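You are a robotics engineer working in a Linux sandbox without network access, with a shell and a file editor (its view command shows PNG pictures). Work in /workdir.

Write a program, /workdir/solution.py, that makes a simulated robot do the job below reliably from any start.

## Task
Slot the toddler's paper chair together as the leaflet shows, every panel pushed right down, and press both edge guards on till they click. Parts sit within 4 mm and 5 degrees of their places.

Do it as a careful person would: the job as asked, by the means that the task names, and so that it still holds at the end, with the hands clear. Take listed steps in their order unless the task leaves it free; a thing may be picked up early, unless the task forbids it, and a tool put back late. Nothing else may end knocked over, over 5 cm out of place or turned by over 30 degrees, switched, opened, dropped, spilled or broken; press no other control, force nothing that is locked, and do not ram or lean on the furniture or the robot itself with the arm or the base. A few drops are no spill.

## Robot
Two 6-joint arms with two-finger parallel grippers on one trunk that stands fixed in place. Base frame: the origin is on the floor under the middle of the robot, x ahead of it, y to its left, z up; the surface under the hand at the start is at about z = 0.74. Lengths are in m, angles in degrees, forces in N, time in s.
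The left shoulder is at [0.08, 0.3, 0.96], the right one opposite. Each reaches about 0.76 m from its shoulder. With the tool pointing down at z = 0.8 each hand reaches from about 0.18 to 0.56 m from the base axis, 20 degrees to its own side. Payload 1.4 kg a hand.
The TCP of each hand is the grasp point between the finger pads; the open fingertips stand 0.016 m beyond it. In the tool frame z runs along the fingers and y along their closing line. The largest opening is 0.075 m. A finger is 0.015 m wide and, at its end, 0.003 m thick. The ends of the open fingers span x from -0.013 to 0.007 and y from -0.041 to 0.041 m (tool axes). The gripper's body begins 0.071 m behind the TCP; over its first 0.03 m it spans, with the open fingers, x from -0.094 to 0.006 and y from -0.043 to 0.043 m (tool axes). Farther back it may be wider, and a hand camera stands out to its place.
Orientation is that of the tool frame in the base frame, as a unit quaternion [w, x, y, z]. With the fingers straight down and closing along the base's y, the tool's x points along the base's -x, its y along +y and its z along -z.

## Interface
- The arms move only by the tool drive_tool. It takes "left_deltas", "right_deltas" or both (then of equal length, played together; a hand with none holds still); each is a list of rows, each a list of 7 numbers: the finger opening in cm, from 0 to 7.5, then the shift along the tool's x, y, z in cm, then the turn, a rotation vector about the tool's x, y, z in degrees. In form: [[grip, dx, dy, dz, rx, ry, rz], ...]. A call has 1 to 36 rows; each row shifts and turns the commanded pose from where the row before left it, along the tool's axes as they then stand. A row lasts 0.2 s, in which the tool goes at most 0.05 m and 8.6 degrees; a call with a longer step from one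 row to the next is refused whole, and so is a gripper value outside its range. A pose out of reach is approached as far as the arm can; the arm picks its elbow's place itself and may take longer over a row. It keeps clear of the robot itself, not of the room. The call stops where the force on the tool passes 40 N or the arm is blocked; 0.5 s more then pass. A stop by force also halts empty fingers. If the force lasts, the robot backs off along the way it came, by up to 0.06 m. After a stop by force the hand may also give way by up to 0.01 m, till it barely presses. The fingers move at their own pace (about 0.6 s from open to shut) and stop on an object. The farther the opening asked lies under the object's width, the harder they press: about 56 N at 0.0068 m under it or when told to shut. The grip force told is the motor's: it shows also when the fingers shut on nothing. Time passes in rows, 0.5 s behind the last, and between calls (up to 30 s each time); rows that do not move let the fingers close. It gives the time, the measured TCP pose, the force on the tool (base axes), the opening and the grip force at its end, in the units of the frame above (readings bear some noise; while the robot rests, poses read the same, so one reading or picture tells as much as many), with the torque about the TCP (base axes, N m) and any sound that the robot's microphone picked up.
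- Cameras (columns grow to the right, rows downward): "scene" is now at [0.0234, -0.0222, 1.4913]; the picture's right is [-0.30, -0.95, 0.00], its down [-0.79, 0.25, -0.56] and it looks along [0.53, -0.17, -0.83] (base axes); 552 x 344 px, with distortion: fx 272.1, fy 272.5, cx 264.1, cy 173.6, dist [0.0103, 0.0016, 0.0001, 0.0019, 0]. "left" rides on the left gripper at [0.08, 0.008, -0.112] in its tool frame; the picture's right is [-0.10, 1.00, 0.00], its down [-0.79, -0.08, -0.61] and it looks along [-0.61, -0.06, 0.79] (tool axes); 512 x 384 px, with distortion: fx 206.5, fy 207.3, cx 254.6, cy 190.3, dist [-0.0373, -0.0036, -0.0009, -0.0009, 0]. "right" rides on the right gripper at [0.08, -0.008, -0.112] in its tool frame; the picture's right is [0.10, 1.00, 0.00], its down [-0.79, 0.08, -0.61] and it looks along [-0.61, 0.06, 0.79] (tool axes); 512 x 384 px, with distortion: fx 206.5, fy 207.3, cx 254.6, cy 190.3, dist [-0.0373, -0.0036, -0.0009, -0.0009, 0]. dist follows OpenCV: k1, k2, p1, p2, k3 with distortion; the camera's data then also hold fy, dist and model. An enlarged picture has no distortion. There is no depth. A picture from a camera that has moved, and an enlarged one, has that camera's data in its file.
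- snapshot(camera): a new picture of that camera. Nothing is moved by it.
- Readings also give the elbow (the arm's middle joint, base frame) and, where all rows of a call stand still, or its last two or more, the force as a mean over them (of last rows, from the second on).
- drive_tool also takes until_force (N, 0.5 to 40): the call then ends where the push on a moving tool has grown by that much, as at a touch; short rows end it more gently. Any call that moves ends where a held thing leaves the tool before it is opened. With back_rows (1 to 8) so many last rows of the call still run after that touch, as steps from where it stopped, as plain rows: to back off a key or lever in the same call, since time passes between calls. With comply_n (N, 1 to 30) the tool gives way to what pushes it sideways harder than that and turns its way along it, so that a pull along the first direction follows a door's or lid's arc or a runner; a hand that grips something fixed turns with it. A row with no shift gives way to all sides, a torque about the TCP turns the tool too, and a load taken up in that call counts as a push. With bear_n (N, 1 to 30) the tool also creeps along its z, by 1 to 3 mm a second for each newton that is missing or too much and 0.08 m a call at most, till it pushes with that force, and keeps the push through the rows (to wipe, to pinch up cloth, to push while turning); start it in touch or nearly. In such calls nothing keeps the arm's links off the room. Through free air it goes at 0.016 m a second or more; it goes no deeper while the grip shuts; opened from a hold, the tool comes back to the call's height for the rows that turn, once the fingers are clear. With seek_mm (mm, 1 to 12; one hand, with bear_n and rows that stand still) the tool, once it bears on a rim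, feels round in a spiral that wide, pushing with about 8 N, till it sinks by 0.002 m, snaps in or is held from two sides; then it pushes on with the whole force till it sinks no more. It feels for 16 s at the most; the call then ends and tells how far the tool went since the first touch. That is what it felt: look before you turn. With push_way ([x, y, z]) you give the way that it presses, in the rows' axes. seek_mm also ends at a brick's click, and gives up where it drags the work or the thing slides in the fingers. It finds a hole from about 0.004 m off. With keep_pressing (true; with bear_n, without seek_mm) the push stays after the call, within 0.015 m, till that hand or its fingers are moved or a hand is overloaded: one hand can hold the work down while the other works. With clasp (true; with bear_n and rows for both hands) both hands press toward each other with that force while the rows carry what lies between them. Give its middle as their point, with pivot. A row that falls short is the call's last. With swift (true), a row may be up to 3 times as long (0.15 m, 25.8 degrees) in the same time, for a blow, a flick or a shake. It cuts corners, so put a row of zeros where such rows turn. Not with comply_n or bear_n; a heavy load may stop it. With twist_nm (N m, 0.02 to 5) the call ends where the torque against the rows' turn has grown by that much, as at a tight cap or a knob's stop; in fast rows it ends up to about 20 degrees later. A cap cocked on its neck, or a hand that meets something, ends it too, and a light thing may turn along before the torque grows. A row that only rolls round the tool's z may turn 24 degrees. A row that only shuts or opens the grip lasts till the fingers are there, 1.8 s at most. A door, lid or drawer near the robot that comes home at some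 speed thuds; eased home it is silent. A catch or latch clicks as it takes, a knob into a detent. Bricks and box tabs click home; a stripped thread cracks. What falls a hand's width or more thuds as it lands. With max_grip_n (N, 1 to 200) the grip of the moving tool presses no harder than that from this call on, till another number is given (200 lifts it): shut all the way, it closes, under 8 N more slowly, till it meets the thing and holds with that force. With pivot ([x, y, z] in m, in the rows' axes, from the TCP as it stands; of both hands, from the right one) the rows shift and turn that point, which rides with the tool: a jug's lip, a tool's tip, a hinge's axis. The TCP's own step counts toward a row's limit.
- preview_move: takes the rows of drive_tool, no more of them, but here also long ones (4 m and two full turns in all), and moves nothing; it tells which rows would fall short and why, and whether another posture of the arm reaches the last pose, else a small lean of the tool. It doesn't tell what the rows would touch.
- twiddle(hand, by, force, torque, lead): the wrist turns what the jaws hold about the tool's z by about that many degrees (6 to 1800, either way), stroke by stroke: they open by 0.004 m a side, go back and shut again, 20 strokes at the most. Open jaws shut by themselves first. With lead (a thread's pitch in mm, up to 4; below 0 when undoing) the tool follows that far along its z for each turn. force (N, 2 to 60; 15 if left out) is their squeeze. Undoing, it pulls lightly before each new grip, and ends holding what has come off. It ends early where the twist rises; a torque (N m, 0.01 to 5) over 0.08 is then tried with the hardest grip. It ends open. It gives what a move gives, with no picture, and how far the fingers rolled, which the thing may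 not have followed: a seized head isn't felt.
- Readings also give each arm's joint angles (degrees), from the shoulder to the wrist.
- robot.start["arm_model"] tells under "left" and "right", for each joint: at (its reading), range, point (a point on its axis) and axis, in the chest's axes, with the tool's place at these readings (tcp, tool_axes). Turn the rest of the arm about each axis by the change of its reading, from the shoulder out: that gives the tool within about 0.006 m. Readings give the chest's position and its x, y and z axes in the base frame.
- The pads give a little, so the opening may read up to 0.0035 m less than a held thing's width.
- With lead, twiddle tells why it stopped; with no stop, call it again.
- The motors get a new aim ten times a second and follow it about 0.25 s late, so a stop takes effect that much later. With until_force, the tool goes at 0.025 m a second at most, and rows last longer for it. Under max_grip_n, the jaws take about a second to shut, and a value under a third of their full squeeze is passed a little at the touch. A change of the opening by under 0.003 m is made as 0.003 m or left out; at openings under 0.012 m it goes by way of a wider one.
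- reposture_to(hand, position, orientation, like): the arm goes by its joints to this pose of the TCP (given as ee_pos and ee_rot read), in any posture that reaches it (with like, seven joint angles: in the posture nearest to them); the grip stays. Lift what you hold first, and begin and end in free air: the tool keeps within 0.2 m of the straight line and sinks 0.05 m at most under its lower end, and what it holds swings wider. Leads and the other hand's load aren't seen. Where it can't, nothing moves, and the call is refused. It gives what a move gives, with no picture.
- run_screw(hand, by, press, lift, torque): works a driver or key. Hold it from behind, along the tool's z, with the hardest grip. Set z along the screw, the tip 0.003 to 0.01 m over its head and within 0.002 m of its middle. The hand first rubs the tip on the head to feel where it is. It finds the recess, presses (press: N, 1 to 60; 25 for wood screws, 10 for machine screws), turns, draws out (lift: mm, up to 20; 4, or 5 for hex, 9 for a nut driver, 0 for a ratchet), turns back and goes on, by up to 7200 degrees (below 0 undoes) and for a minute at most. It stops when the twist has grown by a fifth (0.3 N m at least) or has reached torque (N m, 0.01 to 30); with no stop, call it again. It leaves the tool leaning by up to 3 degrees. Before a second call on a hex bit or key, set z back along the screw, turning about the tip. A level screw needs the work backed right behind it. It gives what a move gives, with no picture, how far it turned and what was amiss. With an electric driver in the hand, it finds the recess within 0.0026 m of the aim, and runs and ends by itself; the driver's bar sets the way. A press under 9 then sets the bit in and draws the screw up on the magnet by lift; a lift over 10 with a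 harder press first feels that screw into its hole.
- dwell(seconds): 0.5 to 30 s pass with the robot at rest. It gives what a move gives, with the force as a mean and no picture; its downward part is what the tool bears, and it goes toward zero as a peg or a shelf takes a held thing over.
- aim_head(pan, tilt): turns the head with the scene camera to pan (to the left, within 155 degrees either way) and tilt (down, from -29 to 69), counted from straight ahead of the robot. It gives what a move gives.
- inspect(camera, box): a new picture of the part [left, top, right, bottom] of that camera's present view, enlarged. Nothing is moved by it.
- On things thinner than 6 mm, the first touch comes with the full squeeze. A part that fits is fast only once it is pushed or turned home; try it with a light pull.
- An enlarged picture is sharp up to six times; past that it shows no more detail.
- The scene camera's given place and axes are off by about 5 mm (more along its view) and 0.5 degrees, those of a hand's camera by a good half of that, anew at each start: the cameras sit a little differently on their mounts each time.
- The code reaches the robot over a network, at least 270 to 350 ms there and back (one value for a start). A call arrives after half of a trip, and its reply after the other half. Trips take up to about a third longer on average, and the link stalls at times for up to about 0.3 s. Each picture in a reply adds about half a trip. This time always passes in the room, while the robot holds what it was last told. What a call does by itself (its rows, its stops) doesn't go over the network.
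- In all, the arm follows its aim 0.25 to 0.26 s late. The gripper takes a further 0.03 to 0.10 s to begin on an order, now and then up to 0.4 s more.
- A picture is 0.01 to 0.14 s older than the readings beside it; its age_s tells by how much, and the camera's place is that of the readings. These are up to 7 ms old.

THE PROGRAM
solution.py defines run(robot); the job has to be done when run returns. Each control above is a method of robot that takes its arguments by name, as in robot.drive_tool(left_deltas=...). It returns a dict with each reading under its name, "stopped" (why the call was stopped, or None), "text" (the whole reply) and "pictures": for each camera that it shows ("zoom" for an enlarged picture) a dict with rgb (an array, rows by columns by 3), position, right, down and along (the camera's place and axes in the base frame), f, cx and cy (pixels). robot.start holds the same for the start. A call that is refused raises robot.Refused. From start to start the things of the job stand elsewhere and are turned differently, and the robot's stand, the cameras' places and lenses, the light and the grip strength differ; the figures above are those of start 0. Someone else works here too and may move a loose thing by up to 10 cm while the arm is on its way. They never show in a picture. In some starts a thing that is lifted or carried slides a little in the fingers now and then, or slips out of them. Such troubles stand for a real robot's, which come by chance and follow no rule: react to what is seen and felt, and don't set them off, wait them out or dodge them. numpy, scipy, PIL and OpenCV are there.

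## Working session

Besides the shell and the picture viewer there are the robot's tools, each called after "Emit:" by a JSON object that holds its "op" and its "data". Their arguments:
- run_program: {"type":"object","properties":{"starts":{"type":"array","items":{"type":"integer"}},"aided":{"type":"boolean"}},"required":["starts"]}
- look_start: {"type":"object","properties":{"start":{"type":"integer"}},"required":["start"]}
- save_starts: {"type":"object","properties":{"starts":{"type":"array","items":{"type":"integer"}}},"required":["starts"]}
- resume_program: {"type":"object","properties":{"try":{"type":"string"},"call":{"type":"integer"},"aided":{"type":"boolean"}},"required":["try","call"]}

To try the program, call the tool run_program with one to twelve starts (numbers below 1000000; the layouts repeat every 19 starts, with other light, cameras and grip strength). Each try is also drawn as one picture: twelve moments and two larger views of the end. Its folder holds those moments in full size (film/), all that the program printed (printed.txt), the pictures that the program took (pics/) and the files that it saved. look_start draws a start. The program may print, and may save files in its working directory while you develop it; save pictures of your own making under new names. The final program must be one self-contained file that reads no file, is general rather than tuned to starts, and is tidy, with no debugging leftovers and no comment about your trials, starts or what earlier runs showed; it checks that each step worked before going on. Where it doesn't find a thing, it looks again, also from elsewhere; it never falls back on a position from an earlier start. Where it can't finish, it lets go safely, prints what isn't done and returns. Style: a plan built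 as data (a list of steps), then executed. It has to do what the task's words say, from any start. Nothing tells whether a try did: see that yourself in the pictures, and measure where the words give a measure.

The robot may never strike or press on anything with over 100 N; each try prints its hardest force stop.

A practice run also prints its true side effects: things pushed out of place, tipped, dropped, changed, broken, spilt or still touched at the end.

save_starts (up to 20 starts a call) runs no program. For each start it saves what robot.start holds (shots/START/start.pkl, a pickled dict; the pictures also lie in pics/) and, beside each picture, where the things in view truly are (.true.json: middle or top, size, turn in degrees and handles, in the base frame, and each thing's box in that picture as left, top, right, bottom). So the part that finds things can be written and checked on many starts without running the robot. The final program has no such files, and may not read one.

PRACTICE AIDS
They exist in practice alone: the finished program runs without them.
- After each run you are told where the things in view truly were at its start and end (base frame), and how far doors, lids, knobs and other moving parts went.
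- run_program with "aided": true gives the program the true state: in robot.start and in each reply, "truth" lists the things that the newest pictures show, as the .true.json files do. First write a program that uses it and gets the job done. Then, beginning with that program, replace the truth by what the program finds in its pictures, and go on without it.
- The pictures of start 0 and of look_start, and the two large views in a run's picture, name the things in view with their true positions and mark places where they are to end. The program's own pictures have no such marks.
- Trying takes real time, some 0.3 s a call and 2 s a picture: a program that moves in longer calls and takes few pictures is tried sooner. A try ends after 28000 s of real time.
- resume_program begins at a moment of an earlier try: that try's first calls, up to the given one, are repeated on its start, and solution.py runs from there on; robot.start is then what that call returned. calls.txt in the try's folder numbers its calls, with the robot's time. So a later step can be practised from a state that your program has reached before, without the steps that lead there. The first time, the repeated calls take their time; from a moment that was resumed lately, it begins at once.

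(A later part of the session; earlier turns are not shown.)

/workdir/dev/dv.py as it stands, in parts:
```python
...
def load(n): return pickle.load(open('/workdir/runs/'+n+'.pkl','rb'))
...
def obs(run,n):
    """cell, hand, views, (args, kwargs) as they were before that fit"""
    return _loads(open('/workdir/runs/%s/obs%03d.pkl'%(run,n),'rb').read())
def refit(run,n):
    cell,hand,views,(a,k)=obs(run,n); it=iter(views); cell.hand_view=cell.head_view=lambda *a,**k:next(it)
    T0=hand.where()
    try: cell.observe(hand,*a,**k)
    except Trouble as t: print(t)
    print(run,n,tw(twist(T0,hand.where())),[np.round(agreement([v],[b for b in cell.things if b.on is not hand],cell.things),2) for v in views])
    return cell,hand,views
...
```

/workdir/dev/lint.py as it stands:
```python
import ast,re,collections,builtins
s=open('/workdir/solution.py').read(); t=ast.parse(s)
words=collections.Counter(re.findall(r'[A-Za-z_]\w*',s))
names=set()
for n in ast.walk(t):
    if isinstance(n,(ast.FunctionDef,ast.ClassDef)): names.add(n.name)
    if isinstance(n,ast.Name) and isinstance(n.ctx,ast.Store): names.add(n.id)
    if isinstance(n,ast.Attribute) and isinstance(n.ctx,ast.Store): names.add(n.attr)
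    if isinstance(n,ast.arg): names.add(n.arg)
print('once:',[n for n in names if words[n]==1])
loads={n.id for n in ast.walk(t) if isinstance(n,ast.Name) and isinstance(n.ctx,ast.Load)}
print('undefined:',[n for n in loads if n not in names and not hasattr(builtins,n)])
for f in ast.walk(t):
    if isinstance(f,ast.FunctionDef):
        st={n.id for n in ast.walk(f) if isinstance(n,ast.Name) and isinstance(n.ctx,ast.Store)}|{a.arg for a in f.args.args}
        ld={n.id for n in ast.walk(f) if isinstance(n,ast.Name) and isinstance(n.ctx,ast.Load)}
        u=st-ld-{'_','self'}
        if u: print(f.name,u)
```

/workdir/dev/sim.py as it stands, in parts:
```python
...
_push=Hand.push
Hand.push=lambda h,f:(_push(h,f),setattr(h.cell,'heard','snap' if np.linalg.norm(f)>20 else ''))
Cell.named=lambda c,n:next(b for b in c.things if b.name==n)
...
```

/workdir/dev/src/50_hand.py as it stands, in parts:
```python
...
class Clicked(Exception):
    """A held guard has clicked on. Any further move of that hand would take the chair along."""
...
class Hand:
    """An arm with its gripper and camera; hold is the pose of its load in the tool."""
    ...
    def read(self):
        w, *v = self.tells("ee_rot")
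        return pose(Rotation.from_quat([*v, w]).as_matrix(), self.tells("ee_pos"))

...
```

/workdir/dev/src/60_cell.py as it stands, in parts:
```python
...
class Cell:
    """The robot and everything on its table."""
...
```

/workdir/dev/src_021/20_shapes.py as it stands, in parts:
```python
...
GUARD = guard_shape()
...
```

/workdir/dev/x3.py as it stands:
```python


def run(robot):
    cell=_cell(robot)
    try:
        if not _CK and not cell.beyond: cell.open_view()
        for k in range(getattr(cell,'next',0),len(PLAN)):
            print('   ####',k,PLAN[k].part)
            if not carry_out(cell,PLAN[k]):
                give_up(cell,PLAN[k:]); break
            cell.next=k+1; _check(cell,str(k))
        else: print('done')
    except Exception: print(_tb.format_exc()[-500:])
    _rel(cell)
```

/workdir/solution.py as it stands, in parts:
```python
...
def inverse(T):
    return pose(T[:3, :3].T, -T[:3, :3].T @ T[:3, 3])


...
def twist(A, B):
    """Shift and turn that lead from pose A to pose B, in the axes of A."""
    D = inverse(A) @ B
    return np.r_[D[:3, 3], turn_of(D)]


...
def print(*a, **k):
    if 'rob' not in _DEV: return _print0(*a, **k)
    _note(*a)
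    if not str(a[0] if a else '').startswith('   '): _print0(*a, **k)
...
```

```bash
cd /workdir/dev; cat src/60_cell.py; cat src/90_run.py
```

```text
# ---------------------------------------------------------------- what stands where

HEAD_AIMS = (0, 53), (8, 58), (-6, 50)
ON_TABLE = spread([2, 2, 0.3], [0.05, 0.05, 0.4])
IN_HAND = spread([3, 2, 3], [0.6, 2.5, 0.6]), spread([3, 2, 3], [2.2, 2.5, 1])  # thin things, wide things
GUARD_IN_HAND = spread([2, 2, 0.5], [1.2, 0.6, 0.6])  # in the camera's axes; it cannot tell so small a thing's distance
TABLE = Body("table", Shape([((-300, 1500), (-1500, 1500), (640, 740))]), np.eye(4))
TRUNK = Body("trunk", Shape([((-300, 170), (-450, 450), (640, 862)), ((-300, 10), (-70, 70), (640, 1600)),
                             ((-300, 80), (-110, 110), (1400, 1600))]), np.eye(4))
RACK = [("rear bar", BAR, 0, -119, "brown"), ("front bar", BAR, 0, -85, "brown"),  # panels in the stand's axes
        ("right rib", RIB, 40, -51, "brown"), ("middle rib", RIB, 40, -17, "brown"), ("left rib", RIB, 40, 17, "brown"),
        ("yellow slat", SLAT, 0, 51, "yellow"), ("green slat", SLAT, 0, 85, "green"), ("red slat", SLAT, 0, 119, "red")]
SHAPES = {"channel": CHANNEL, **{name: shape for name, shape, *_ in RACK}}


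class Cell:
    """The robot and everything on its table."""

    def __init__(self, robot):
        self.robot, self.reading = robot, dict(robot.start)
        self.left, self.right = self.hands = Hand(self, "left"), Hand(self, "right")
        self.head_fix, self.wide, self.edge = np.eye(4), None, 0.0
        self.frame = Body("frame", FRAME, shift(Z * TABLE_TOP))
        self.stand = Body("stand", STAND, shift(Z * TABLE_TOP), "grey")
        self.things = [self.frame, self.stand, *self.racked()]
        self.beyond, self.lost = [], []

    def call(self, control, **arguments):
        try:
            reply = getattr(self.robot, control)(**arguments)
        except self.robot.Refused as refusal:
            raise Trouble(f"{control} was refused: {refusal}") from None
        self.reading.update(reply)
        for hand in self.hands:
            if hand.load:
                hand.load.T = hand.where() @ hand.hold
                if hand.load.shape is GUARD and any(sound in str(reply.get("heard")) for sound in ("snap", "click")):
                    hand.command = hand.read() if reply["stopped"] else hand.command
                    raise Clicked("a guard clicked on")
                if hand.tells("opening") < hand.width - 3.5 * MM:
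                    part, part.on, hand.load, hand.command = hand.load, None, None, hand.read()
                    raise Trouble(f"the {part.name} slipped out of the {hand.side} hand")
        return reply

    def racked(self):
        """The panels as the stand holds them."""
        return [Body(name, shape, self.stand.T @ shift([x * MM, y * MM, PLATE * MM - shape.hull[0, 2]]), colour,
                     self.stand) for name, shape, x, y, colour in RACK]

    def waiting(self, name):
        """The parts of this name that are not in the chair yet."""
        parts = [body for body in self.things if body.name == name and body.on is not self.frame]
        if not parts:
            raise Missing(f"the {name} is not found")
        return parts

    def placed(self, name, place):
        """The part of this name that was let go at a place in the chair, if there is one."""
        return next((part for part in self.group(self.frame) if part.name == name
                     and np.linalg.norm((part.T - self.frame.T @ place)[:2, 3]) < 0.02), None)

    def group(self, body):
        return [body] + [part for part in self.things if part.on is body]

    def put(self, body, T):
        """Notes a new pose for a body and all that is slotted into it."""
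        Freedom(self.group(body), body.T, ON_TABLE).move_to(T)

    def holder(self):
        return next((hand for hand in self.hands if hand.load), None)

    def other(self, hand):
        return self.right if hand is self.left else self.left

    def fixtures(self, but=None):
        return [TABLE, TRUNK, *self.beyond, *(body for body in self.things if body is not but)]

    def obstacles(self, hand):
        return self.fixtures(hand.load) + self.other(hand).bodies()

    def make_way(self, hand):
        """Parks the other hand."""
        self.other(hand).park()

    # ------------------------------------------------------------ pictures

    def head_view(self, points=None):
        """The scene camera's picture, enlarged on these points if any are given."""
        if points is None:
            picture = self.call("snapshot", camera="scene")["pictures"]["scene"]
        else:
            picture = self.call("inspect", camera="scene", box=self.wide.box_round(points, 6))["pictures"]["zoom"]
        return View(picture, camera_pose(picture) @ self.head_fix, self.left.bodies() + self.right.bodies())

    def hand_view(self, hand, points=None):
        if points is None:
            picture = self.call("snapshot", camera=hand.side)["pictures"][hand.side]
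        else:
            box = hand.camera.box_round(apply(inverse(hand.where()), points), 2.5)
            picture = self.call("inspect", camera=hand.side, box=box)["pictures"]["zoom"]
        covers = hand.bodies()[:1] + self.other(hand).bodies()
        return View(picture, hand.where() @ hand.camera.T, covers)

    def observe(self, hand, points, loose=(), detail=None, apart=None):
        """Corrects the places of a hand, its load and the things around from new pictures, and returns these.

        The scene camera is enlarged on points, the hand's on detail. loose pairs parts with how far they may be off;
        apart is a part that is left out of it.
        """
        near = [self.hand_view(hand)] + ([] if detail is None else [self.hand_view(hand, detail)])
        views = near + [self.head_view(points)]
        known = [b for b in self.things if b is not apart]
        standing = [b for b in known if b.on is not hand]
        tool = Body("tool", None, hand.where())
        held = [hand.load] if hand.load else []
        freedoms = [Freedom(self.group(b), b.T, ON_TABLE) for b in standing if not b.on]
        for freedom in freedoms[:2]:
            members = [b for b in freedom.members if b is not apart]
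            if agreement(views[-1:], members, self.things)[1] > 100:
                share = match(freedom, views[-1:], members, self.things, (0.9, 4), 0.68)
                if share < (0.55 if members[1:] else 0.45) + 0.12 * (np.linalg.norm(freedom.gone[:2]) > 0.012):
                    raise Unclear(f"the {members[0].name} is not where it was")
        doubt = hand.offsets.doubt(tool.T)
        riding = [tool, *near, *(view.covers[0] for view in near), *held]
        freedoms.append(Freedom(riding, tool.T, spread(3 + 5 * doubt, 0.9 + 1.4 * doubt)))
        match(freedoms[-1], near, standing, self.things, (1, 1.6, 2.6), 0.66)
        singles = [Freedom([part], part.T, sigma) for part, sigma in loose]
        for single in singles:
            match(single, views, single.members, self.things, (1, 2.5), 0.66)
        for part in held:
            if part.shape is GUARD:
                singles.append(Freedom([part], pose(near[0].T[:3, :3], part.T[:3, 3]), GUARD_IN_HAND))
            else:
                singles.append(Freedom([part], tool.T, IN_HAND[hand.width > 0.02]))
            plain = agreement(views[-1:], held, self.things)[1] > 45
            match(singles[-1], views, held, self.things, (0.4 if plain else 0.1, 1, 2.5), 0.8 if plain else 0.5)
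        sigmas = refine(freedoms + singles, views, known, self.things, (3, 3, 2, 2, 2, 2))
        share, count = agreement(near, standing, self.things)
        if share > 0.52 and count >= 20:
            hand.offsets.learn(hand.joints(), tool.T, sigmas[len(freedoms) - 1])
        elif count >= 100:
            raise Unclear(f"the {hand.side} hand's camera does not show what it should")
        self.note_holds()
        return views

    def note_holds(self):
        for hand in self.hands:
            if hand.load:
                hand.hold = inverse(hand.where()) @ hand.load.T

    def measure(self, hand, part, sigma, points, detail, guesses=(np.eye(4),)):
        """Fits a part to the pictures of an idle hand and of the head, from each of some guesses in its own axes.

        Returns the share of its edges that agree.
        """
        views, fits = self.observe(hand, points, (), detail, part), []
        for part.T in part.T @ np.array(guesses):
            share = match(Freedom([part], part.T, sigma), views, [part], self.things, (0.3, 1, 1.8), 0.8)
            if part.shape is SLAT:
                slide(views[-1], part, self.things)
                share = match(Freedom([part], part.T, sigma), views, [part], self.things, (0.3,), 0.8)
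            fits.append((share, part.T))
        print("   guesses", np.round([share for share, _ in fits], 2))  # dev
        share, part.T = max(fits, key=lambda fit: fit[0])
        self.note_holds()
        print("   measured", round(share, 2), ["%.2f/%d" % agreement([v], [part], self.things) for v in views])  # dev
        return share

    # ------------------------------------------------------------ finding things

    def find(self, body, xs, ys, yaws):
        """Finds the frame or the stand, with all that is slotted into it. Returns the view that shows it."""
        group, home, fits = self.group(body), body.T, []
        swept = itertools.islice(sweep(self.wide, group, xs, ys, heading(home) + yaws * DEG), 4)
        for T in itertools.chain([home] if self.beyond else [], swept):
            self.put(body, T)
            view = self.head_view(np.vstack([member.corners() for member in group]))
            before, fine = view.T, Freedom(group, body.T, spread([6, 6, 0.1], [0.01, 0.01, 1.5]))
            search(fine, [view], group)
            refine([fine, Freedom([view], view.T, self.head_spread())], [view], group)
            fits.append((agreement([view], group, self.things if self.beyond else group)[0], body.T, view))
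            print("   found", body.name, round(fits[-1][0], 2))  # dev
            view.T = before
            self.put(body, home)
            if fits[-1][0] > 0.73:
                break
        share, T, view = max(fits, key=lambda fit: fit[0], default=(0, None, None))
        if share > 0.55:
            self.put(body, T)
            return view
        if self.beyond and group == [self.stand]:
            return self.head_view(body.corners())
        raise Unclear(f"the {body.name} is not found")

    def head_spread(self):
        return spread([4, 4, 7], 0.4) * (0.1 if self.beyond else 1)

    def find_furniture(self):
        """Finds frame and stand, and levels the scene camera by them."""
        views = [self.find(self.frame, np.arange(0.28, 0.7, 0.008), np.arange(-0.28, 0.3, 0.008),
                           np.arange(-42, 43, 3))]
        views.append(self.find(self.stand, np.arange(0.26, 0.7, 0.01), self.frame.T[1, 3] + np.arange(0.22, 0.5, 0.006),
                               np.arange(-27, 28, 3)))
        before = views[0].T
        freedoms = [Freedom(self.group(body), body.T, spread([8, 8, 0.1], [0.01, 0.01, 1.5]))
                    for body in (self.frame, self.stand)]
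        freedoms.append(Freedom(views, before, self.head_spread()))
        refine(freedoms, views, self.group(self.frame) + self.group(self.stand), reaches=(7, 6, 5, 4, 3, 2, 2, 2))
        self.head_fix, self.wide.T = (moved(T, twist(before, views[0].T)) for T in (self.head_fix, self.wide.T))

    def missing(self, name):
        return sum(step.part == name for step in PLAN) - sum(body.name == name for body in self.things)

    def find_channels(self):
        """Finds the channels that still lie to the right of the frame."""
        probe = Body("channel", CHANNEL, shift(Z * (TABLE_TOP + PLATE * MM - CHANNEL.hull[0, 2])))
        top = np.array(list(itertools.product(np.linspace(-135, 135, 10), (-15, 0, 15), [26.5]))) * MM
        self.wide.blank("brown", self.things, probe.corners()[:, 2].max())
        xs, ys = np.arange(0.24, 0.7, 0.008), np.arange(-0.75, self.frame.T[1, 3] - 0.1, 0.005)
        places = sweep(self.wide, [probe], xs, ys, np.arange(-45, 46, 3) * DEG, self.things[:], top)
        found = []
        for T in itertools.islice((T for T in places if overlap(Body("channel", CHANNEL, T), found) < 0.3), 10):
            channel = Body("channel", CHANNEL, T)
            view = self.head_view(channel.corners())
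            freedom = Freedom([channel], T @ shift(Z * CHANNEL.hull[1, 2]), spread([6, 5, 2], [5, 0.4, 2]))
            search(freedom, [view], [channel], self.things, 900)
            refine([freedom], [view], [channel], self.things)
            if 0.5 < agreement([view], [channel], self.things)[0] < 0.9:
                gain, fitted = best_side_up(channel, [view], self.things)
                channel = fitted if gain > 30 else channel
            print("   channel", channel.T[:3, 3].round(3), "%.2f/%d" % agreement([view], [channel], self.things), "%.2f/%d" % agreement([view], [channel], self.things, True))  # dev
            share = agreement([view], [channel], self.things)[0]
            if overlap(channel, found) < 0.05 and share > (0.68 if self.lost else 0.6):
                found.append(channel)
                self.things.append(channel)
            if not self.missing("channel"):
                break

    def look_from_aside(self, part):
        """Pictures of a part that is not among the known things yet, by the head and the nearer empty hand."""
        spot, views = apply(inverse(self.frame.T), part.T[:3, 3]), None
        hand = self.other(self.holder()) if self.holder() else self.left if spot[1] > -0.03 else self.right
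        self.things.append(part)
        with contextlib.suppress(Trouble):
            post_watcher(self, hand, spot, self.things, 0.8)
            views = self.observe(hand, part.corners(), apart=part)
        with contextlib.suppress(Trouble):
            hand.park()
        self.things.remove(part)
        if not views:
            self.find_furniture()
        return views or [self.head_view(part.corners())]

    def find_fallen(self, part, scatter):
        """Looks round where a part was lost, and then closely at the likeliest place."""
        places = [self.frame.T @ step.place for step in PLAN if step.part == part.name]
        slots = places + [body.T for body in self.racked() if body.name == part.name]
        views = [self.head_view(cube_round(np.r_[part.T[:2, 3], 0.8], np.r_[0.13 + scatter, 0.13 + scatter, 0.04]))]
        gain, probe = best_fit(part, slots + fallen_poses(part, views, self.things, scatter), views, self.things)
        print("   glimpsed", part.name, round(gain), probe and probe.T[:3, 3].round(3))  # dev
        if gain > 4 or scatter > 0.1:
            if gain <= 4:
                probe = Body(part.name, part.shape, pose(Z * heading(part.T), [*part.T[:2, 3], 0.8]), part.colour)
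            views = self.look_from_aside(probe)
            poses = fallen_poses(probe, views, self.things, 0.025 if gain > 4 else 0.07, 30000)
            gain, probe = best_fit(part, [probe.T, *slots, *poses], views, self.things)
        if gain > 4:
            gain, probe = best_side_up(probe, views, self.things)
        if gain > 8:
            print("   fallen", part.name, round(gain), "%.2f/%d" % agreement(views, [probe], self.things), probe.T[:3, 3].round(3), round(heading(probe.T) / DEG), probe.T[2, :3].round(2))  # dev
            near = [0.008, 0.008, 0.02 if part.shape is SLAT else 0.01]
            if probe.T[2, 2] > 0.95 and any((abs(twist(T, probe.T)[:3]) < near).all() for T in places):
                probe.on = self.frame
            self.things.append(probe)

    def survey(self):
        """With both arms parked: finds everything that is not in a hand, with the head turned otherwise if need be."""
        self.lost += [body for body in self.things if not body.on and body.name in SHAPES]
        for aim, scatter in zip(HEAD_AIMS, (0.07, 0.11, 0.2)):
            self.call("aim_head", pan=aim[0], tilt=aim[1])
            self.wide = self.head_view()
            self.things = [b for b in self.things if b.on or b in (self.frame, self.stand)]
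            try:
                self.find_furniture()
            except Unclear:
                if aim == HEAD_AIMS[-1]:
                    raise
                continue
            if self.missing("channel"):
                self.find_channels()
            for part in self.lost:
                if self.missing(part.name) and overlap(part, [b for b in self.things if b.name == part.name]) < 0.5:
                    self.find_fallen(part, scatter)
            if not any(map(self.missing, SHAPES)):
                self.lost = []
                break
        if not self.beyond:
            self.beyond, self.edge = self.unknown_ground(), self.table_edge()

    def table_edge(self):
        """How far ahead the table begins: where the colour sets in that it has between the frame's sides."""
        inner = apply(self.frame.T, [(x, y, 0) for x in np.linspace(-0.13, -0.02, 9)
                                     for y in np.linspace(-0.06, 0.06, 9)])
        xs = np.arange(0.1, self.frame.corners()[:, 0].min() + 0.02, 0.002)
        strip = np.array([[(x, y, TABLE_TOP) for y in np.arange(-0.4, 0.4, 0.01)] for x in xs])
        table, hues = (np.diff(self.wide.at(self.wide.tones, points)) for points in (inner, strip))
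        alike = (np.linalg.norm(hues - np.median(table, axis=0), axis=2) < 0.08).mean(1)
        rises = np.convolve(alike, np.repeat((1, -1), 8) / 8, "valid")
        return xs[8 + rises.argmax()] if rises.max() > 0.3 else TRUNK.shape.hull[1, 0]

    def unknown_ground(self):
        """Boxes that keep the arms from whatever else stands behind the channels or left of the stand."""
        back = max(channel.corners()[:, 0].max() for channel in self.waiting("channel")) / MM + 30
        side, left = (f(b.corners()[:, 1]) / MM for f, b in ((np.min, self.frame), (np.max, self.stand)))
        return [Body("beyond", Shape([box]), np.eye(4)) for box in (((back, 1200), (-900, side - 30), (740, 1010)),
                                                                  ((100, 1200), (left + 50, 1200), (740, 870)))]

    def open_view(self):
        """Raises both hands and swings them out of the scene camera's way."""
        rows = {}
        for hand in self.hands:
            raised = hand.arm.solve(shift(Z * 0.12) @ hand.command)[0][0]
            rows[hand.side + "_deltas"] = hand.rows(hand.paced([hand.aim(), raised, PARKED]))
        length = max(map(len, rows.values()))
        self.call("drive_tool", **{k: r + [[r[-1][0], 0, 0, 0, 0, 0, 0]] * (length - len(r)) for k, r in rows.items()})
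        for hand in self.hands:
            hand.align_camera()


# ---------------------------------------------------------------- the plan

def still_there(cell, step):
    """Whether the scene camera shows the part of a step in its place; the seat hides bars and ribs."""
    part = cell.placed(step.part, step.place)
    if not part or part.shape in (BAR, RIB):
        return bool(part)
    probe, others = Body(part.name, part.shape, part.T), [body for body in cell.things if body is not part]
    view = cell.head_view(part.corners())
    share = match(Freedom([probe], probe.T, spread([1, 1, 2], 0.6)), [view], [probe], others, (0.3, 1), 0.8)
    print("   checked", step.part, round(share, 2), (twist(part.T, probe.T) * [1e3, 1e3, 1e3, 57, 57, 57]).round(1))  # dev
    if share < 0.45 and part.shape is GUARD:
        part.on = None
    return share > 0.45 and height_off(cell, probe, step.place) < 3.2 * MM


def check_chair(cell, *_):
    """With the hands clear, looks every part over, and sees to one that is not in its place any more."""
    for hand in cell.hands:
        hand.park()
    cell.survey()
    for step in PLAN:
        if step.place is not None and not still_there(cell, step):
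            step.do(cell, step.part, step.place)
            step_back(cell)


Step = collections.namedtuple("Step", "part do place")
TRIES = 5
MISHAPS = Trouble, Clicked, ValueError, IndexError  # the latter two come from searches that find nothing
PLAN = [
    Step("frame", place_frame, None),
    Step("rear bar", slot_in, in_chair(BAR_X[1], 0, 109, 90)),
    Step("frame", place_frame, None),
    Step("front bar", slot_in, in_chair(BAR_X[0], 0, 109, 90)),
    Step("right rib", slot_in, in_chair(-33.5, RIB_Y[0], 119)),
    Step("middle rib", slot_in, in_chair(-33.5, RIB_Y[1], 119)),
    Step("left rib", slot_in, in_chair(-33.5, RIB_Y[2], 119)),
    *(Step("channel", slot_in, in_chair(x, 0, 133.5, 90)) for x in CHANNEL_X),
    *(Step(f"{colour} slat", slot_slat, in_chair(x, 0, foot + 10, -90))
      for colour, x, foot in zip(("green", "yellow", "red"), SLAT_X, SLAT_FOOT)),
    *(Step("guard", put_guard_on, in_chair(131.5, y, 340.5)) for y in (-SIDE_Y, SIDE_Y)),
    Step("whole chair", check_chair, None),
]


def shed(cell, hand):
    """Lowers and lets go a part that slipped and was caught again in some unknown way."""
    poses = np.array([raised(hand.where(), -depth) for depth in np.arange(0, 0.2, 0.01)])
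    free = np.cumprod(hand.ease((poses, 0.075, cell.obstacles(hand))) > 10).sum()
    hand.straight(poses[max(0, free - 2)], until_force=8)
    hand.grip(0.075)


def step_back(cell):
    """Takes the hands out of the way: upward, but backward from astride a slat."""
    for hand in cell.hands:
        if not hand.load and not hand.opening and hand.tells("opening") > 3 * MM and hand.grip(0) > 3 * MM:
            shed(cell, hand)
        if not hand.parked() and hand.watching is None:
            with contextlib.suppress(Trouble):
                if abs(hand.where()[2, 1]) > 0.7 and not hand.load:
                    hand.withdraw(-0.05 * hand.where()[:3, 2], until_force=20)
                else:
                    hand.rise(0.06, until_force=20)
    first, second = sorted(cell.hands, key=lambda hand: hand.watching is None)
    with contextlib.suppress(Trouble):
        first.park()
    second.park()
    first.park()


def set_aside(cell, hand):
    """Puts what a hand still holds down on a free part of the table."""
    part = hand.load
    xs, ys = np.arange(cell.edge + 0.1, 0.62, 0.04), np.arange(-0.6, 0.6, 0.04)
    places = np.array([pose(Z * yaw * DEG, [x, y, 0]) @ pose(rest[:3, :3])
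                       for rest, x, y, yaw in itertools.product((RESTS[0], part.T), xs, ys, range(0, 360, 30))])
    places[:, 2, 3] = TABLE_TOP + 0.015 - carried(places, part.shape.corners)[..., 2].min(1)
    obstacles, poses = cell.fixtures(part), places @ inverse(hand.hold)
    ease = np.minimum(hand.ease((poses, hand.width + 0.012, obstacles)),
                      clearance(carried(places, part.shape.balls), part.shape.balls[:, 3], obstacles) / MM)
    if ease.max() < 0:
        raise Trouble(f"no free place is found for the {part.name}")
    hand.travel(raised(poses[ease.argmax()], 0.02))
    hand.straight(raised(poses[ease.argmax()], -0.015), until_force=8)
    let_go(hand, None)


def carry_out(cell, step):
    """Does a step; after a trouble, steps back, finds everything anew and tries again."""
    misses = 0
    for attempt in range(TRIES):
        try:
            if attempt:
                step_back(cell)
                cell.survey()
            step.do(cell, step.part, step.place)
            return True
        except MISHAPS as trouble:
            print(f"{step.part}: {trouble}")
            misses += attempt and isinstance(trouble, Missing)
            if misses == 2:
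                break
    return False


def give_up(cell, steps):
    for hand in cell.hands:
        with contextlib.suppress(*MISHAPS):
            step_back(cell)
            if hand.load:
                set_aside(cell, hand)
                step_back(cell)
    print("Not done:", ", ".join(step.part for step in steps))


def run(robot):
    cell = Cell(robot)
    cell.open_view()
    for index, step in enumerate(PLAN):
        if not carry_out(cell, step):
            return give_up(cell, PLAN[index:])
    print("The chair is slotted together and both guards have clicked on.")
```

```bash
cd /workdir/dev; python3 - <<'E'
s=open('sim.py').read()
s=s.replace("""Hand.push=lambda h,f:(_push(h,f),setattr(h.cell,'heard','snap' if np.linalg.norm(f)>20 else ''))""",
"""def _p(h,f):
    _push(h,f)
    if np.linalg.norm(f)>20 and h.load and h.load.shape is GUARD: raise Clicked('x')
Hand.push=_p
Hand.align_camera=lambda h:None
Cell.find_furniture=lambda c:None""")
open('sim.py','w').write(s)
E
cat t76.py; cat devwrap.py; cat build.py; time python3 t76.py 9 2>&1 | tail -30
```

```text
from sim import *
dv.find_guards=lambda c:c.waiting("guard"); dv._check=lambda *a:None; dv._rel=lambda c:None
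dv._cell=lambda r:new(n); dv._layout=lambda r:n%19; dv.PLAN[-1]=dv.PLAN[-1]._replace(do=lambda *a:None)
r0=Hand.route; out=[]
def route(h,a,b,*k):
    t0=time.process_time(); p=r0(h,a,b,*k)
    if h.load:
        x=(h.offsets.true(h.paced(p))[0]@h.hold[:,3])[:,0]-h.cell.edge
        out.append('%s%s %d/%d/%d%s%s'%(h.load.name[:3],'!' if k else '',x[0]*1e3,x.min()*1e3,x[-1]*1e3,'c%d'%len(p) if len(p)>2 else '',' t%d'%(time.process_time()-t0) if time.process_time()-t0>3 else ''))
    return p
Hand.route=route
def pr(*a,**k):
    s=' '.join(map(str,a))
    if not s.startswith('   '): out.append(s[-300:])
    elif 'aside' in s: out.append(s.strip())
    elif 'meeting' in s: out.append('M'+s[11:42].split('first')[0])
dv.print=pr
exec(open('x3.py').read(),dv.__dict__)
for n in map(int,sys.argv[1:]):
    out.clear(); dv.run(None); print(n,'; '.join(dict.fromkeys(out)))

# ================================================================ DEV ONLY
import pickle as _pk, time as _tm, base64 as _b64, traceback as _tb, sys as _sys, types as _ty, io as _io
_SH = dict(FRAME=FRAME, BAR=BAR, RIB=RIB, SLAT=SLAT, CHANNEL=CHANNEL, GUARD=GUARD, STAND=STAND, CAMERA_BOOM=CAMERA_BOOM)
_CL = {k: v for k, v in list(globals().items()) if isinstance(v, type) and v.__module__ == Body.__module__}
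class _P(_pk.Pickler):
    def persistent_id(s, o):
        if isinstance(o, Shape):
            for k, v in _SH.items():
                if o is v: return 'S' + k
        if isinstance(o, type) and _CL.get(o.__name__) is o: return 'C' + o.__name__
        if isinstance(o, _Rob): return 'R'
    def reducer_override(s, o):
        if type(o) is View:
            d = {k: v for k, v in o.__dict__.items() if k not in ('maps', 'tones', 'rgb')}
            return _blank, (), dict(d, png=cv2.imencode('.png', o.rgb)[1].tobytes())
        return NotImplemented
def _blank(): return View.__new__(View)
def _set(s, d):
    s.__dict__.update(d); s.rgb = cv2.imdecode(np.frombuffer(s.__dict__.pop('png'), 'u1'), 1); s.maps = {}
    s.tones = cv2.GaussianBlur(np.log(s.rgb.astype(np.float32) + 12), (0, 0), 0.8)
View.__setstate__ = _set
_P.persistent_id0 = _P.persistent_id
_P.persistent_id = lambda s, o: 'B' if o is _blank else _P.persistent_id0(s, o)
def _dumps(o):
    f = _io.BytesIO(); _P(f, 4).dump(o); return f.getvalue()
def _loads(b, rob=None):
    u = _pk.Unpickler(_io.BytesIO(b))
    u.persistent_load = lambda k: _blank if k == 'B' else rob if k == 'R' else _SH[k[1:]] if k[0] == 'S' else _CL[k[1:]]
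    return u.load()
class _Rob:
    def __init__(s, robot):
        s.robot, s.start, s.Refused, s.n, s.truth, s.log = robot, robot.start, robot.Refused, 0, robot.start.get('truth'), open('log.pkl', 'ab')
        s.notes = open('notes.txt', 'a')
    def __getattr__(s, name):
        def f(**k):
            s.n += 1
            r = getattr(s.robot, name)(**k)
            if r.get('pictures') and r.get('truth'): s.truth = r['truth']
            c = _DEV.get('cell')
            _pk.dump((s.n, name, k, {a: b for a, b in r.items() if a != 'pictures'}, c and [h.command for h in c.hands]), s.log); s.log.flush()
            if r.get('stopped') or any(w in r.get('text', '').lower() for w in ('sound', 'click', 'thud', 'leant', 'out of reach', 'slid', 'left the', 'heard')) or 'now the measured' in r.get('text', ''):
                _note('call', s.n, name, [l[:200] for l in r['text'].split('\n') if not l.startswith(('left', 'right', 'chest', 'head', 'clock'))])
            return r
        return f
_DEV = {}
_print0 = print
def print(*a, **k):
    if 'rob' not in _DEV: return _print0(*a, **k)
    _note(*a)
    if not str(a[0] if a else '').startswith('   '): _print0(*a, **k)
def _note(*a):
    r = _DEV['rob']; r.notes.write(' '.join(map(str, a)) + '\n'); r.notes.flush()
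def _tw(v): return ' '.join('%.1f' % x for x in v * [1e3, 1e3, 1e3, 57.3, 57.3, 57.3])
_observe0 = Cell.observe
def _observe(s, hand, *a, **k):
    T0, H0, F0 = hand.where(), hand.hold, s.frame.T
    taken = []
    for m in ('hand_view', 'head_view'):
        def g(*a, m=m, **k):
            v = getattr(Cell, m)(s, *a, **k); taken.append(v)
            if m == 'head_view':
                keep = {x: s.__dict__.pop(x) for x in ('hand_view', 'head_view', 'wide')}; rd = s.reading; s.reading = _lite(rd)
                open('obs%03d.pkl' % s.robot.n, 'wb').write(_dumps((s, hand, taken, obs_args)))
                s.__dict__.update(keep); s.reading = rd
            return v
        setattr(s, m, g)
    obs_args = (a, k)
    try:
        return _observe0(s, hand, *a, **k)
    finally:
        del s.hand_view, s.head_view
        st = [b for b in s.things if b.on is not hand]
        ag = lambda v, b: '%.2f/%d' % agreement(v, b, s.things)
        fo = [hand.load] if hand.load else [a[3]] if len(a) > 3 else [p for p, _ in (a[1] if len(a) > 1 else k.get('loose', ()))]
        _note('obs', s.robot.n, hand.side[0], 'hand', _tw(twist(T0, hand.where())), '| hold', _tw(twist(inverse(H0), inverse(hand.hold))) if hand.load else '',
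              '| all', ag(taken[:-1], st), ag(taken[-1:], st), 'part', ag(taken[:-1], fo), ag(taken[-1:], fo), '| fr', _tw(twist(F0, s.frame.T))[:9])
Cell.observe = _observe
def _lite(r): return {k: v for k, v in r.items() if k != 'pictures'}
def _check(cell, tag):
    rd = cell.reading; cell.reading = _lite(rd)
    open('ck_%s.pkl' % tag, 'wb').write(_dumps(cell)); cell.reading = rd
    _note('== checkpoint', tag, 'call', cell.robot.n, 'clock', rd.get('clock'), _tm.strftime('%H:%M:%S'))
def _cell(robot):
    rob = _DEV['rob'] = _Rob(robot)
    if _CK:
        cs = [(_loads(_b64.b64decode(b), rob), n) for b, n in _CK]
        cell, rob.n = min(cs, key=lambda c: abs(c[0].reading['clock'] - robot.start['clock']) + 100 * sum(np.abs(np.subtract(c[0].reading[k], robot.start[k])).sum() for k in ('left_ee_pos', 'right_ee_pos')))
        cell.reading.update(robot.start)
    else:
        cell = Cell(rob)
    _DEV['cell'] = cell
    return cell
def _rel(cell):
    """truth of the parts in chair axes"""
    cell.head_view(); T = cell.robot.truth
    if not T: return
    f = [t for t in T if 'frame' in t['name']][0]; F = inverse(pose(Z * (f['yaw'] + 90) * DEG, [*f['centre'][:2], .74]))
    places = [s.place[:3, 3] * 1e3 for s in PLAN if s.place is not None]; good = []; out = []
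    for t in T:
        if not any(k in t['name'] for k in ('bar', 'rib', 'chan', 'slat', 'guard')) or 'yaw' not in t: continue
        p = apply(F, t['centre']) * 1e3; d = min(np.linalg.norm(p - q) for q in places); a = (t['yaw'] - f['yaw'] + 45) % 90 - 45
        if d < 3.6 and abs(a) < 4 and t['tilt'] < 4: good.append(d)
        elif abs(p[1]) < 170 or t['tilt'] > 15: out.append('%s %s %d %d' % (t['name'][-6:], p.round().astype(int), a, t['tilt']))
    print('TRUE in place', len(good), 'worst %.1f' % max(good, default=0), '; off:', out)
def _layout(robot):
    f = [t for t in robot.start['truth'] if 'frame' in t['name']][0]['centre']
    L = [(.41,-.103),(.572,-.097),(.413,-.021),(.374,.083),(.441,-.021),(.481,.047),(.471,.028),(.448,-.05),(.421,.05),(.566,-.082),(.428,-.059),(.492,-.004),(.414,.015),(.48,.081),(.496,.012),(.475,-.088),(.493,.143),(.444,.027),(.431,.017)]
    return int(np.linalg.norm(np.array(L) - f[:2], axis=1).argmin())
_CK, _CKN = None, 0
"""build.py [experiment.py] [runfolder:tag ...]: writes /workdir/solution.py; 'final' = no dev code"""
import sys,glob,base64,re
src=''.join(open(f).read() for f in sorted(glob.glob('/workdir/dev/src/[1-9]*.py')))
a=sys.argv[1:]
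if a[0]=='final':
    src=re.sub(r'    def tell\(.*# dev\n.*# dev\n\n','',src)
    src=''.join(l for l in src.splitlines(True) if not l.rstrip().endswith('# dev'))
else:
    src+=open('/workdir/dev/devwrap.py').read()
    cks=[]
    for x in a[1:]:
        r,t=x.split(':'); d='/workdir/runs/'+r; n=re.findall(r'== checkpoint %s call (\d+)'%t,open(d+'/notes.txt').read())[-1]
        cks.append((base64.b64encode(open(d+'/ck_%s.pkl'%t,'rb').read()),int(n))); print('resume',r,'at call',n)
    src+="_CK = %r\n"%cks
    src+=open('/workdir/dev/'+a[0]).read()
open('/workdir/solution.py','w').write(src.rstrip()+'\n')
9 rea 209/71/83c8 t4; fro 184/8/8c5; rig 229/80/80c4; mid 222/82/83c6; lef 223/71/86c5; cha 233/8/8c7 t3; cha 222/58/58c9; cha 212/108/108c5; cha 204/142/158c10 t5; Mleft 0 -30 [ 0.42 -0.06  0.97] ; gre 187/85/85c6; gre 94/94/200c5; Mleft 0 -60 [0.42 0.06 0.97] fir; yel 200/85/85c7; yel 91/91/222c8; red 184/85/85c5; red 96/96/244c5; gua 61/7/7c7; gua 18/18/242c4; gua 75/14/14c5; gua 17/17/254c4; done
real	3m2.144s
user	2m58.245s
sys	0m6.289s
```

```bash
cd /workdir/dev; cat src/70_panels.py; cat dv.py
```

```text
# ---------------------------------------------------------------- slotting parts in from above

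ALONG, ACROSS = 0, 1
SEATED_SPREAD = spread([1.2, 0.8, 5], [1.0, 1.5, 0.3])


def slotting_ease(cell, hand, part, place, grips):
    """For the two ways round in which a part fits its place, and for each grip: how easily a hand gets it there."""
    kind, obstacles = KINDS[part.shape], cell.fixtures(part)
    return np.array([hand.ease((raised(poses, kind.release), kind.width + 0.012, obstacles),
                               (raised(poses, kind.catches[0] + 0.025), kind.width, obstacles))
                     for poses in (tool_poses(cell.frame.T @ way, grips) for way in (place, place @ HALF_TURN))])


def slotting_grips(cell, hand, part, place):
    """The grips by the top with which a hand gets a part into its place, the best first."""
    grips = top_grips(part.shape)
    ease = slotting_ease(cell, hand, part, place, grips).max(0)
    return sorted((grip._replace(cost=grip.cost + 12 - e, final=True) for grip, e in zip(grips, ease) if e > 2),
                  key=lambda grip: grip.cost)


def plan_top_grip(cell, hand, part, place):
    """The best grip for taking a part and slotting it in, and its ease."""
    kind, grips, plumb = KINDS[part.shape], top_grips(part.shape), righted(part, part.shape.hull[1, 2])
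    if 3 * DEG < abs(lean_of(part)) < 20 * DEG:
        grips = grips + [grip._replace(T=plumb @ grip.T, back=part.T[2, :3], cost=grip.cost + 3) for grip in grips]
    poses = tool_poses(part.T, grips)
    ease = hand.ease((poses, kind.opening, cell.fixtures(part)), (raised(poses, 0.1), kind.opening, []),
                     (tool_poses(part.T, grips, 0.065), kind.opening, []))
    if not part.on and part.shape is not CHANNEL:
        ease[fingertip_gaps(cell, part, grips) < 1] = -99
    grips, ease = list(itertools.compress(grips, ease > -3)), ease[ease > -3]
    if not grips:
        return -99, None
    ease = np.minimum(ease, slotting_ease(cell, hand, part, place, grips).max(0))
    k = np.where(ease > 4, ease - 0.7 * np.array([grip.cost for grip in grips]), ease - 4).argmax()
    return ease[k], grips[k]._replace(final=True)


def post_watcher(cell, hand, spot, busy=(), steep=0.45):
    """Takes an idle hand to where its camera looks across the chair at a spot in it, clear of the busy bodies."""
    if np.array_equal(hand.watching, spot):
        return
    random, count, target = np.random.default_rng(0), 5000, apply(cell.frame.T, spot)
    aside = random.uniform((-0.15, 0.13, 0.02), (0.03, 0.42, 0.22 + steep - 0.45), (count, 3)) * [1, hand.arm.sign, 1]
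    eyes, distances = apply(cell.frame.T, spot + aside), np.linalg.norm(aside, axis=1)
    sights = unit(target - eyes)
    rays = unit(hand.camera.rays(random.uniform((0.22, 0.15), (0.78, 0.3), (count, 2)) * hand.camera.size))
    turns = (Rotation.from_rotvec(sights * random.uniform(-np.pi, np.pi, (count, 1)))
             * Rotation.from_rotvec(unit(np.cross(rays, sights)) * np.arccos((rays * sights).sum(1, keepdims=True))))
    poses = np.tile(np.eye(4), (count, 1, 1))
    poses[:, :3, :3], poses[:, :3, 3] = turns.as_matrix(), eyes - turns.apply(hand.camera.T[:3, 3])
    q, room = hand.offsets.reading(poses)
    costs = (7 * abs(aside[:, 0]) / distances + 8 * distances + 7 * steep * abs(aside[:, 2] / distances - steep)
             + 0.5 * np.linalg.norm(q - hand.joints(), axis=1) + 100 * (room < 6))
    best = np.argsort(costs)[:min(300, (room >= 6).sum())]
    if len(best):
        best = best[hand.room(q[best], [*cell.obstacles(hand), *busy], hand_balls(hand.opening)) > 0.035][:20]
    if not len(best):
        raise Trouble(f"the {hand.side} hand finds no place to watch from")
    posts = apply(cell.frame.T, [(spot[0], y, spot[2]) for y in (-0.14, -0.1, 0.1, 0.14)])
    beside = apply(cell.frame.T, spot + np.outer((-0.017, 0.017), X))
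    landmarks = apply(cell.frame.T, FRAME.middle[FRAME.middle[:, 2] > SEAT * MM])
    for k in best:
        own = hand.bodies(q[k])
        shown = hand.camera.holds(hand.camera.project(apply(inverse(poses[k]), landmarks)))
        costs[k] += (8 * hidden(beside, eyes[k], [*busy]).mean() + 2 * hidden(posts, cell.wide.T[:3, 3], own).sum()
                     - 3 * (shown & ~hidden(landmarks, eyes[k], [own[0], *busy])).mean())
    k = best[costs[best].argmin()]
    print("   watch", hand.side, (aside[k] / MM).round(), (q[k] / DEG).round(), round(costs[k], 1), len(best))  # dev
    hand.travel(q[k])
    hand.watching = spot


def holding(cell, hand, place, height=0.0):
    """The tool pose at which a hand holds its load so high above a place in the chair."""
    return raised(cell.frame.T @ place @ inverse(hand.hold), height)


def lower_in(cell, hand, place, catches, release, look_anew, within=3 * MM):
    """Lowers the held part into its slots in stages, to release above its place.

    catches are the heights at which it can come down on a rim, each with the axis along which it is then likely off.
    There it is lifted a little, looked at and tried beside that spot.
    """
    part, beside, top = hand.load, np.zeros(3), catches[0][0]

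    def above(height):
        return holding(cell, hand, place @ shift(beside), height)

    def lower(height):
        hand.straight(above(height), onward=True)
        print("   lowered", round(height / MM), (twist(cell.frame.T @ place, part.T) * [1e3, 1e3, 1e3, 57, 57, 57]).round(1))  # dev
        return twist(cell.frame.T @ place @ shift(beside), part.T)[:3]

    def passes(catch):
        goal = max(catch - 0.014, release)
        if hand.where()[2, 3] > above(catch + 0.009)[2, 3] and np.linalg.norm(lower(catch + 0.006)[:2]) > within / 2.5:
            lower(catch + 0.003)
        past, last = max(goal + 0.004, catch - MM - 2 * within), np.inf
        while (height := lower(goal)[2]) > past and height < last - 1.5 * MM:
            last = height
        return height <= past

    hand.travel(shift(-cell.frame.T[:3, 0] * 0.01) @ above(top + 0.03 + 0.015 * hand.offsets.doubt(above(top))))
    close_in(hand, lambda: above(top + 0.014), look_anew, within)
    if part.shape is CHANNEL:  # the fingertips come down on its neighbours
        release = max(release, CHANNEL.hull[1, 2] - apply(inverse(hand.hold), FINGER_OUTLINE)[:, 2].min() + MM)
    for catch, axis in catches:
        nudges = iter((0, 1, -1, 2, -2))
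        while not passes(catch):
            hand.straight(above(catch + 0.014))
            nudge = next(nudges, None)
            if nudge is None:
                hand.straight(above(top + 0.02))
                raise Trouble(f"the {part.name} does not go into its slots")
            look_anew()
            beside[axis] = nudge * within
            hand.settle(above(catch + 0.014), within / 3)
    if catches[-1][0] - 0.014 > release + MM:
        lower(release)


def height_off(cell, part, place):
    """How far a part stands above or below its place, at its middle or halfway to an end."""
    points = part.shape.corners * [0.5, 0, 0]
    return abs(apply(part.T, points) - apply(cell.frame.T @ place, points))[:, 2].max()


def look_at_seat(cell, hand, part, place):
    """Finds a part that was let go at a place. Returns the share of its edges that agree."""
    views = cell.observe(hand, around(cell, part))
    return match(Freedom([part], part.T, SEATED_SPREAD), views, [part], cell.things, (0.3, 1, 3), 0.8)


def press_down(cell, part, place):
    """Presses with closed fingers on the top of a part, toward its higher end. Returns the hand that did it."""
    options = list(itertools.product((0, 25, 75, 100), (-20, -10, 0, 10, 20, 30, 65, 75, 85), (90, -90)))
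    top, end = part.shape.hull[1, 2], np.sign(part.T[2, 0]) or 1
    best_spot = 100 if abs(part.T[2, 0]) > DEG else 0
    touches = np.array([top_grip([end * spot * MM, 0, top], tilt * DEG, spin * DEG)
                        @ shift([0.002, 0, -0.015] if tilt < 45 else [-0.005, 0, -0.007])
                        for spot, tilt, spin in options])
    poses = part.T @ touches
    costs = np.array([abs(tilt) / 30 + abs(spot - best_spot) / 40 for spot, tilt, _ in options])
    ease = np.array([hand.ease((raised(poses, 0.04), 0, []), (poses, 0, cell.fixtures(part))) for hand in cell.hands])
    h, k = np.unravel_index((ease - costs * (ease > 4) - 8 * (ease <= 4)).argmax(), ease.shape)
    if ease[h, k] < 0:
        raise Trouble(f"the top of the {part.name} cannot be reached")
    hand, touch = cell.hands[h], inverse(cell.frame.T) @ poses[k]
    cell.make_way(hand)
    hand.travel(raised(poses[k], 0.04), 0)
    close_in(hand, lambda: raised(cell.frame.T @ touch, 0.02), lambda: look(cell, hand, around(cell, part)))
    for height in (0.008, -0.006):
        hand.straight(raised(cell.frame.T @ touch, height), onward=True)
    hand.push(-8 * Z)
    hand.rise(0.045)
    return hand


def see_home(cell, hand, part, place, find=look_at_seat, mend=press_down):
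    """Makes sure that a part is right down in its slots."""
    for attempt in range(4):
        hand = mend(cell, part, place) if attempt else hand
        part.T = cell.frame.T @ place
        share = find(cell, hand, part, place)
        print("   seated", round(share, 2), (twist(cell.frame.T @ place, part.T) * [1e3, 1e3, 1e3, 57, 57, 57]).round(1))  # dev
        if share < 0.5:
            break
        if height_off(cell, part, place) < 3.2 * MM:
            return
    part.on = None
    raise Trouble(f"the {part.name} is not seen right down in its slots")


def take_by_top(cell, hand, parts, place):
    """Picks up the handiest of these parts, if the hand can slot it in with the same grip."""
    (ease, grip), part = max(((plan_top_grip(cell, hand, part, place), part) for part in parts),
                             key=lambda option: min(option[0][0], 6) + 100 * option[1].T[1, 3])
    if ease >= (0 if part.on or part.shape is CHANNEL and abs(lean_of(part)) < 30 * DEG else 4):
        print("   grip", hand.side, round(ease), round(grip.T[0, 3] / MM), round(np.arcsin(grip.T[0, 2]) / DEG), round(np.arcsin(grip.T[1, 2]) / DEG))  # dev
        cell.make_way(hand)
        pick_up(cell, hand, part, grip)
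    return part


def fetch(cell, name, place):
    """Gets a part of this name into a hand, by its top. One that has fallen over goes by both hands."""
    part = cell.holder() and cell.holder().load
    if not part:
        parts, hand = cell.waiting(name), getattr(cell, KINDS[SHAPES[name]].side)
        get_bearings(cell, hand, parts[0].on or parts[len(parts) // 2])
        part = take_by_top(cell, hand, parts, place)
        if not hand.load:
            get_bearings(cell, cell.other(hand), cell.frame)
            take_by_top(cell, cell.other(hand), [part], place)
    if not cell.holder() or not cell.holder().last_grip.final:
        pass_along(cell, part, {hand: slotting_grips(cell, hand, part, place) for hand in cell.hands})
        cell.make_way(cell.holder())


def slot_in(cell, name, place):
    """Lowers a cross bar, rib or channel into its slots."""
    kind = KINDS[SHAPES[name]]
    hand = getattr(cell, kind.side)
    if not cell.placed(name, place):
        fetch(cell, name, place)
        hand = cell.holder()
        part, grip = hand.load, hand.last_grip._replace(T=inverse(hand.hold))
        way = (place, place @ HALF_TURN)[slotting_ease(cell, hand, part, place, [grip]).argmax()]
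        lower_in(cell, hand, way, list(zip(kind.catches, (ACROSS, ALONG))), kind.release,
                 lambda: look(cell, hand, around(cell, part)))
        let_go(hand, cell.frame)
        part.T = cell.frame.T @ place
        hand.straight(raised(hand.where(), 0.055))
    see_home(cell, hand, cell.placed(name, place), place)


def around(cell, part):
    """Points that the scene camera should take in to show a part and the chair under it."""
    seat = list(itertools.product((-0.148, 0.148), (-0.125, 0.125), [SEAT * MM - 0.04]))
    return np.vstack([part.corners(), apply(cell.frame.T, seat)])


def cube_round(point, reach=0.03):
    return point + reach * np.array(list(itertools.product((-1, 1), repeat=3)))


def in_chair(x, y, z, turn=0):
    return pose(Z * turn * DEG, np.array([x, y, z]) * MM)


import glob,pickle,sys,time,json,os
import numpy as np,cv2
np.set_printoptions(precision=3,suppress=True,linewidth=170)
for f in sorted(glob.glob('/workdir/dev/src/[1-9]*.py')): exec(compile(open(f).read(),f,'exec'))
from mont import mont
def load(n): return pickle.load(open('/workdir/runs/'+n+'.pkl','rb'))
def camT(p): return pose(Rotation.from_matrix(np.array([p['right'],p['down'],p['along']]).T).as_matrix(),p['position'])
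def draw(view,bodies,others=(),s=2,gain=1.3,reach=3):
    im=cv2.resize(np.clip(view.rgb[...,::-1]*gain,0,255).astype('u1'),None,fx=s,fy=s,interpolation=cv2.INTER_CUBIC)
    for b in bodies:
        i=seen_edges(view,b,[*bodies,*others])
        if not len(i): continue
        _,_,off,w=edge_offsets(view,b,i,reach)
        A=view.project(apply(b.T,(b.shape.middle-.6*b.shape.half)[i])); B=view.project(apply(b.T,(b.shape.middle+.6*b.shape.half)[i]))
        for a,c,o,k in zip(A,B,off,w):
            cv2.line(im,tuple((((a+.5)*s-.5)*16).astype(int).tolist()),tuple((((c+.5)*s-.5)*16).astype(int).tolist()),(0,255,0) if abs(o)<1.1 and k>.25 else (0,0,255),1,cv2.LINE_AA,4)
    return im
def tpose(t,dyaw=0,z=None):
    c=list(t['centre']); c[2]=c[2] if z is None else z
    return pose([0,0,(t['yaw']+dyaw)*DEG],c)

exec(compile(open('/workdir/dev/devwrap.py').read(),'devwrap','exec'))
Cell.observe=_observe0
loads=_loads; tw=_tw
def obs(run,n):
    """cell, hand, views, (args, kwargs) as they were before that fit"""
    return _loads(open('/workdir/runs/%s/obs%03d.pkl'%(run,n),'rb').read())
def refit(run,n):
    cell,hand,views,(a,k)=obs(run,n); it=iter(views); cell.hand_view=cell.head_view=lambda *a,**k:next(it)
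    T0=hand.where()
    try: cell.observe(hand,*a,**k)
    except Trouble as t: print(t)
    print(run,n,tw(twist(T0,hand.where())),[np.round(agreement([v],[b for b in cell.things if b.on is not hand],cell.things),2) for v in views])
    return cell,hand,views
def logs(run):
    f=open('/workdir/runs/%s/log.pkl'%run,'rb'); o=[]
    while True:
        try: o.append(pickle.load(f))
        except EOFError: return o
```

```bash
cd /workdir/dev; cat > t85.py <<'E'
from dv import *
import dv
cell,hand,views,(a,k)=obs('021_start115',775); H0=hand.hold
cell,hand,views=refit('021_start115',775); print(tw(twist(inverse(H0),inverse(hand.hold))))
E
python3 t85.py; cat t84.py | head -40; ls /workdir/runs/021_start123/pics | head; python3 build.py final; python3 lint.py; awk 'length>120' /workdir/solution.py | head; wc -l /workdir/solution.py
```

```text
021_start115 775 7.4 -1.2 0.7 -0.3 0.7 -0.2 [array([ 0.98, 52.  ]), array([0., 0.]), array([  0.76, 129.  ])]
0.5 -1.4 12.8 2.0 10.9 0.2
from dv import *
L=[((-12,37.5,8.2),(-38,37.5,-32.9)),((6,41.25,12),(6,43.9,-3)),((6,44.6,-9),(6,55.4,-35)),((6.4,37.5,8),(9.8,37.5,-30))]
S=Shape([((-94,6),(-43,43),(-97,-71))],[(np.array(a)*[1,s,1],np.array(b)*[1,s,1],X,X) for a,b in L for s in (-1,1)],piece=4.0)
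B=Body('f',S,np.eye(4))
def cal(vs):
    T0=[v.T for v in vs]; f=Freedom(vs,vs[0].T,spread(2.7,0.27)); sh=match(f,vs,[B],(),(1,1.5),0.8)
    M=vs[0].T@inverse(T0[0])
    for v,T in zip(vs,T0): v.T=T
    return np.r_[(apply(M,[0,0,.01])-[0,0,.01])*1e3,sh]
D=[]
for d in sorted(glob.glob('/workdir/runs/01[6-9]_start*')+glob.glob('/workdir/runs/02*_start*')):
    done=set()
    for f in sorted(glob.glob(d+'/obs*.pkl'))[:40]:
        cell,hand,views,_=loads(open(f,'rb').read())
        if hand.side in done or abs(hand.tells('opening')-.075)>.001: continue
        done.add(hand.side); a=hand.camera; b=views[0]; b.T=a.T.copy(); b.covers=[]
        r=[cal([a]),cal([b]),cal([a,b])]; D.append(r)
        if abs(r[0]-r[1])[:3].max()>1.5 or r[2][3]<.75: print(d[14:],hand.side,*[x.round(1) for x in r])
        if len(done)==2: break
D=np.array(D); print(len(D),(D[:,0]-D[:,1]).std(0),D[:,2].mean(0),D[:,2].std(0),D[:,2,3].min())
000_left.json
000_left.png
000_right.json
000_right.png
000_scene.json
000_scene.png
003_scene.json
003_scene.png
004_zoom.json
004_zoom.png
once: ['run']
undefined: ['collections', 'np', 'refusal', 'contextlib', 'functools', 'cv2', 'trouble', 'itertools', 'Rotation']
look_at_seat {'place'}
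press_down {'place'}
2728 /workdir/solution.py
```

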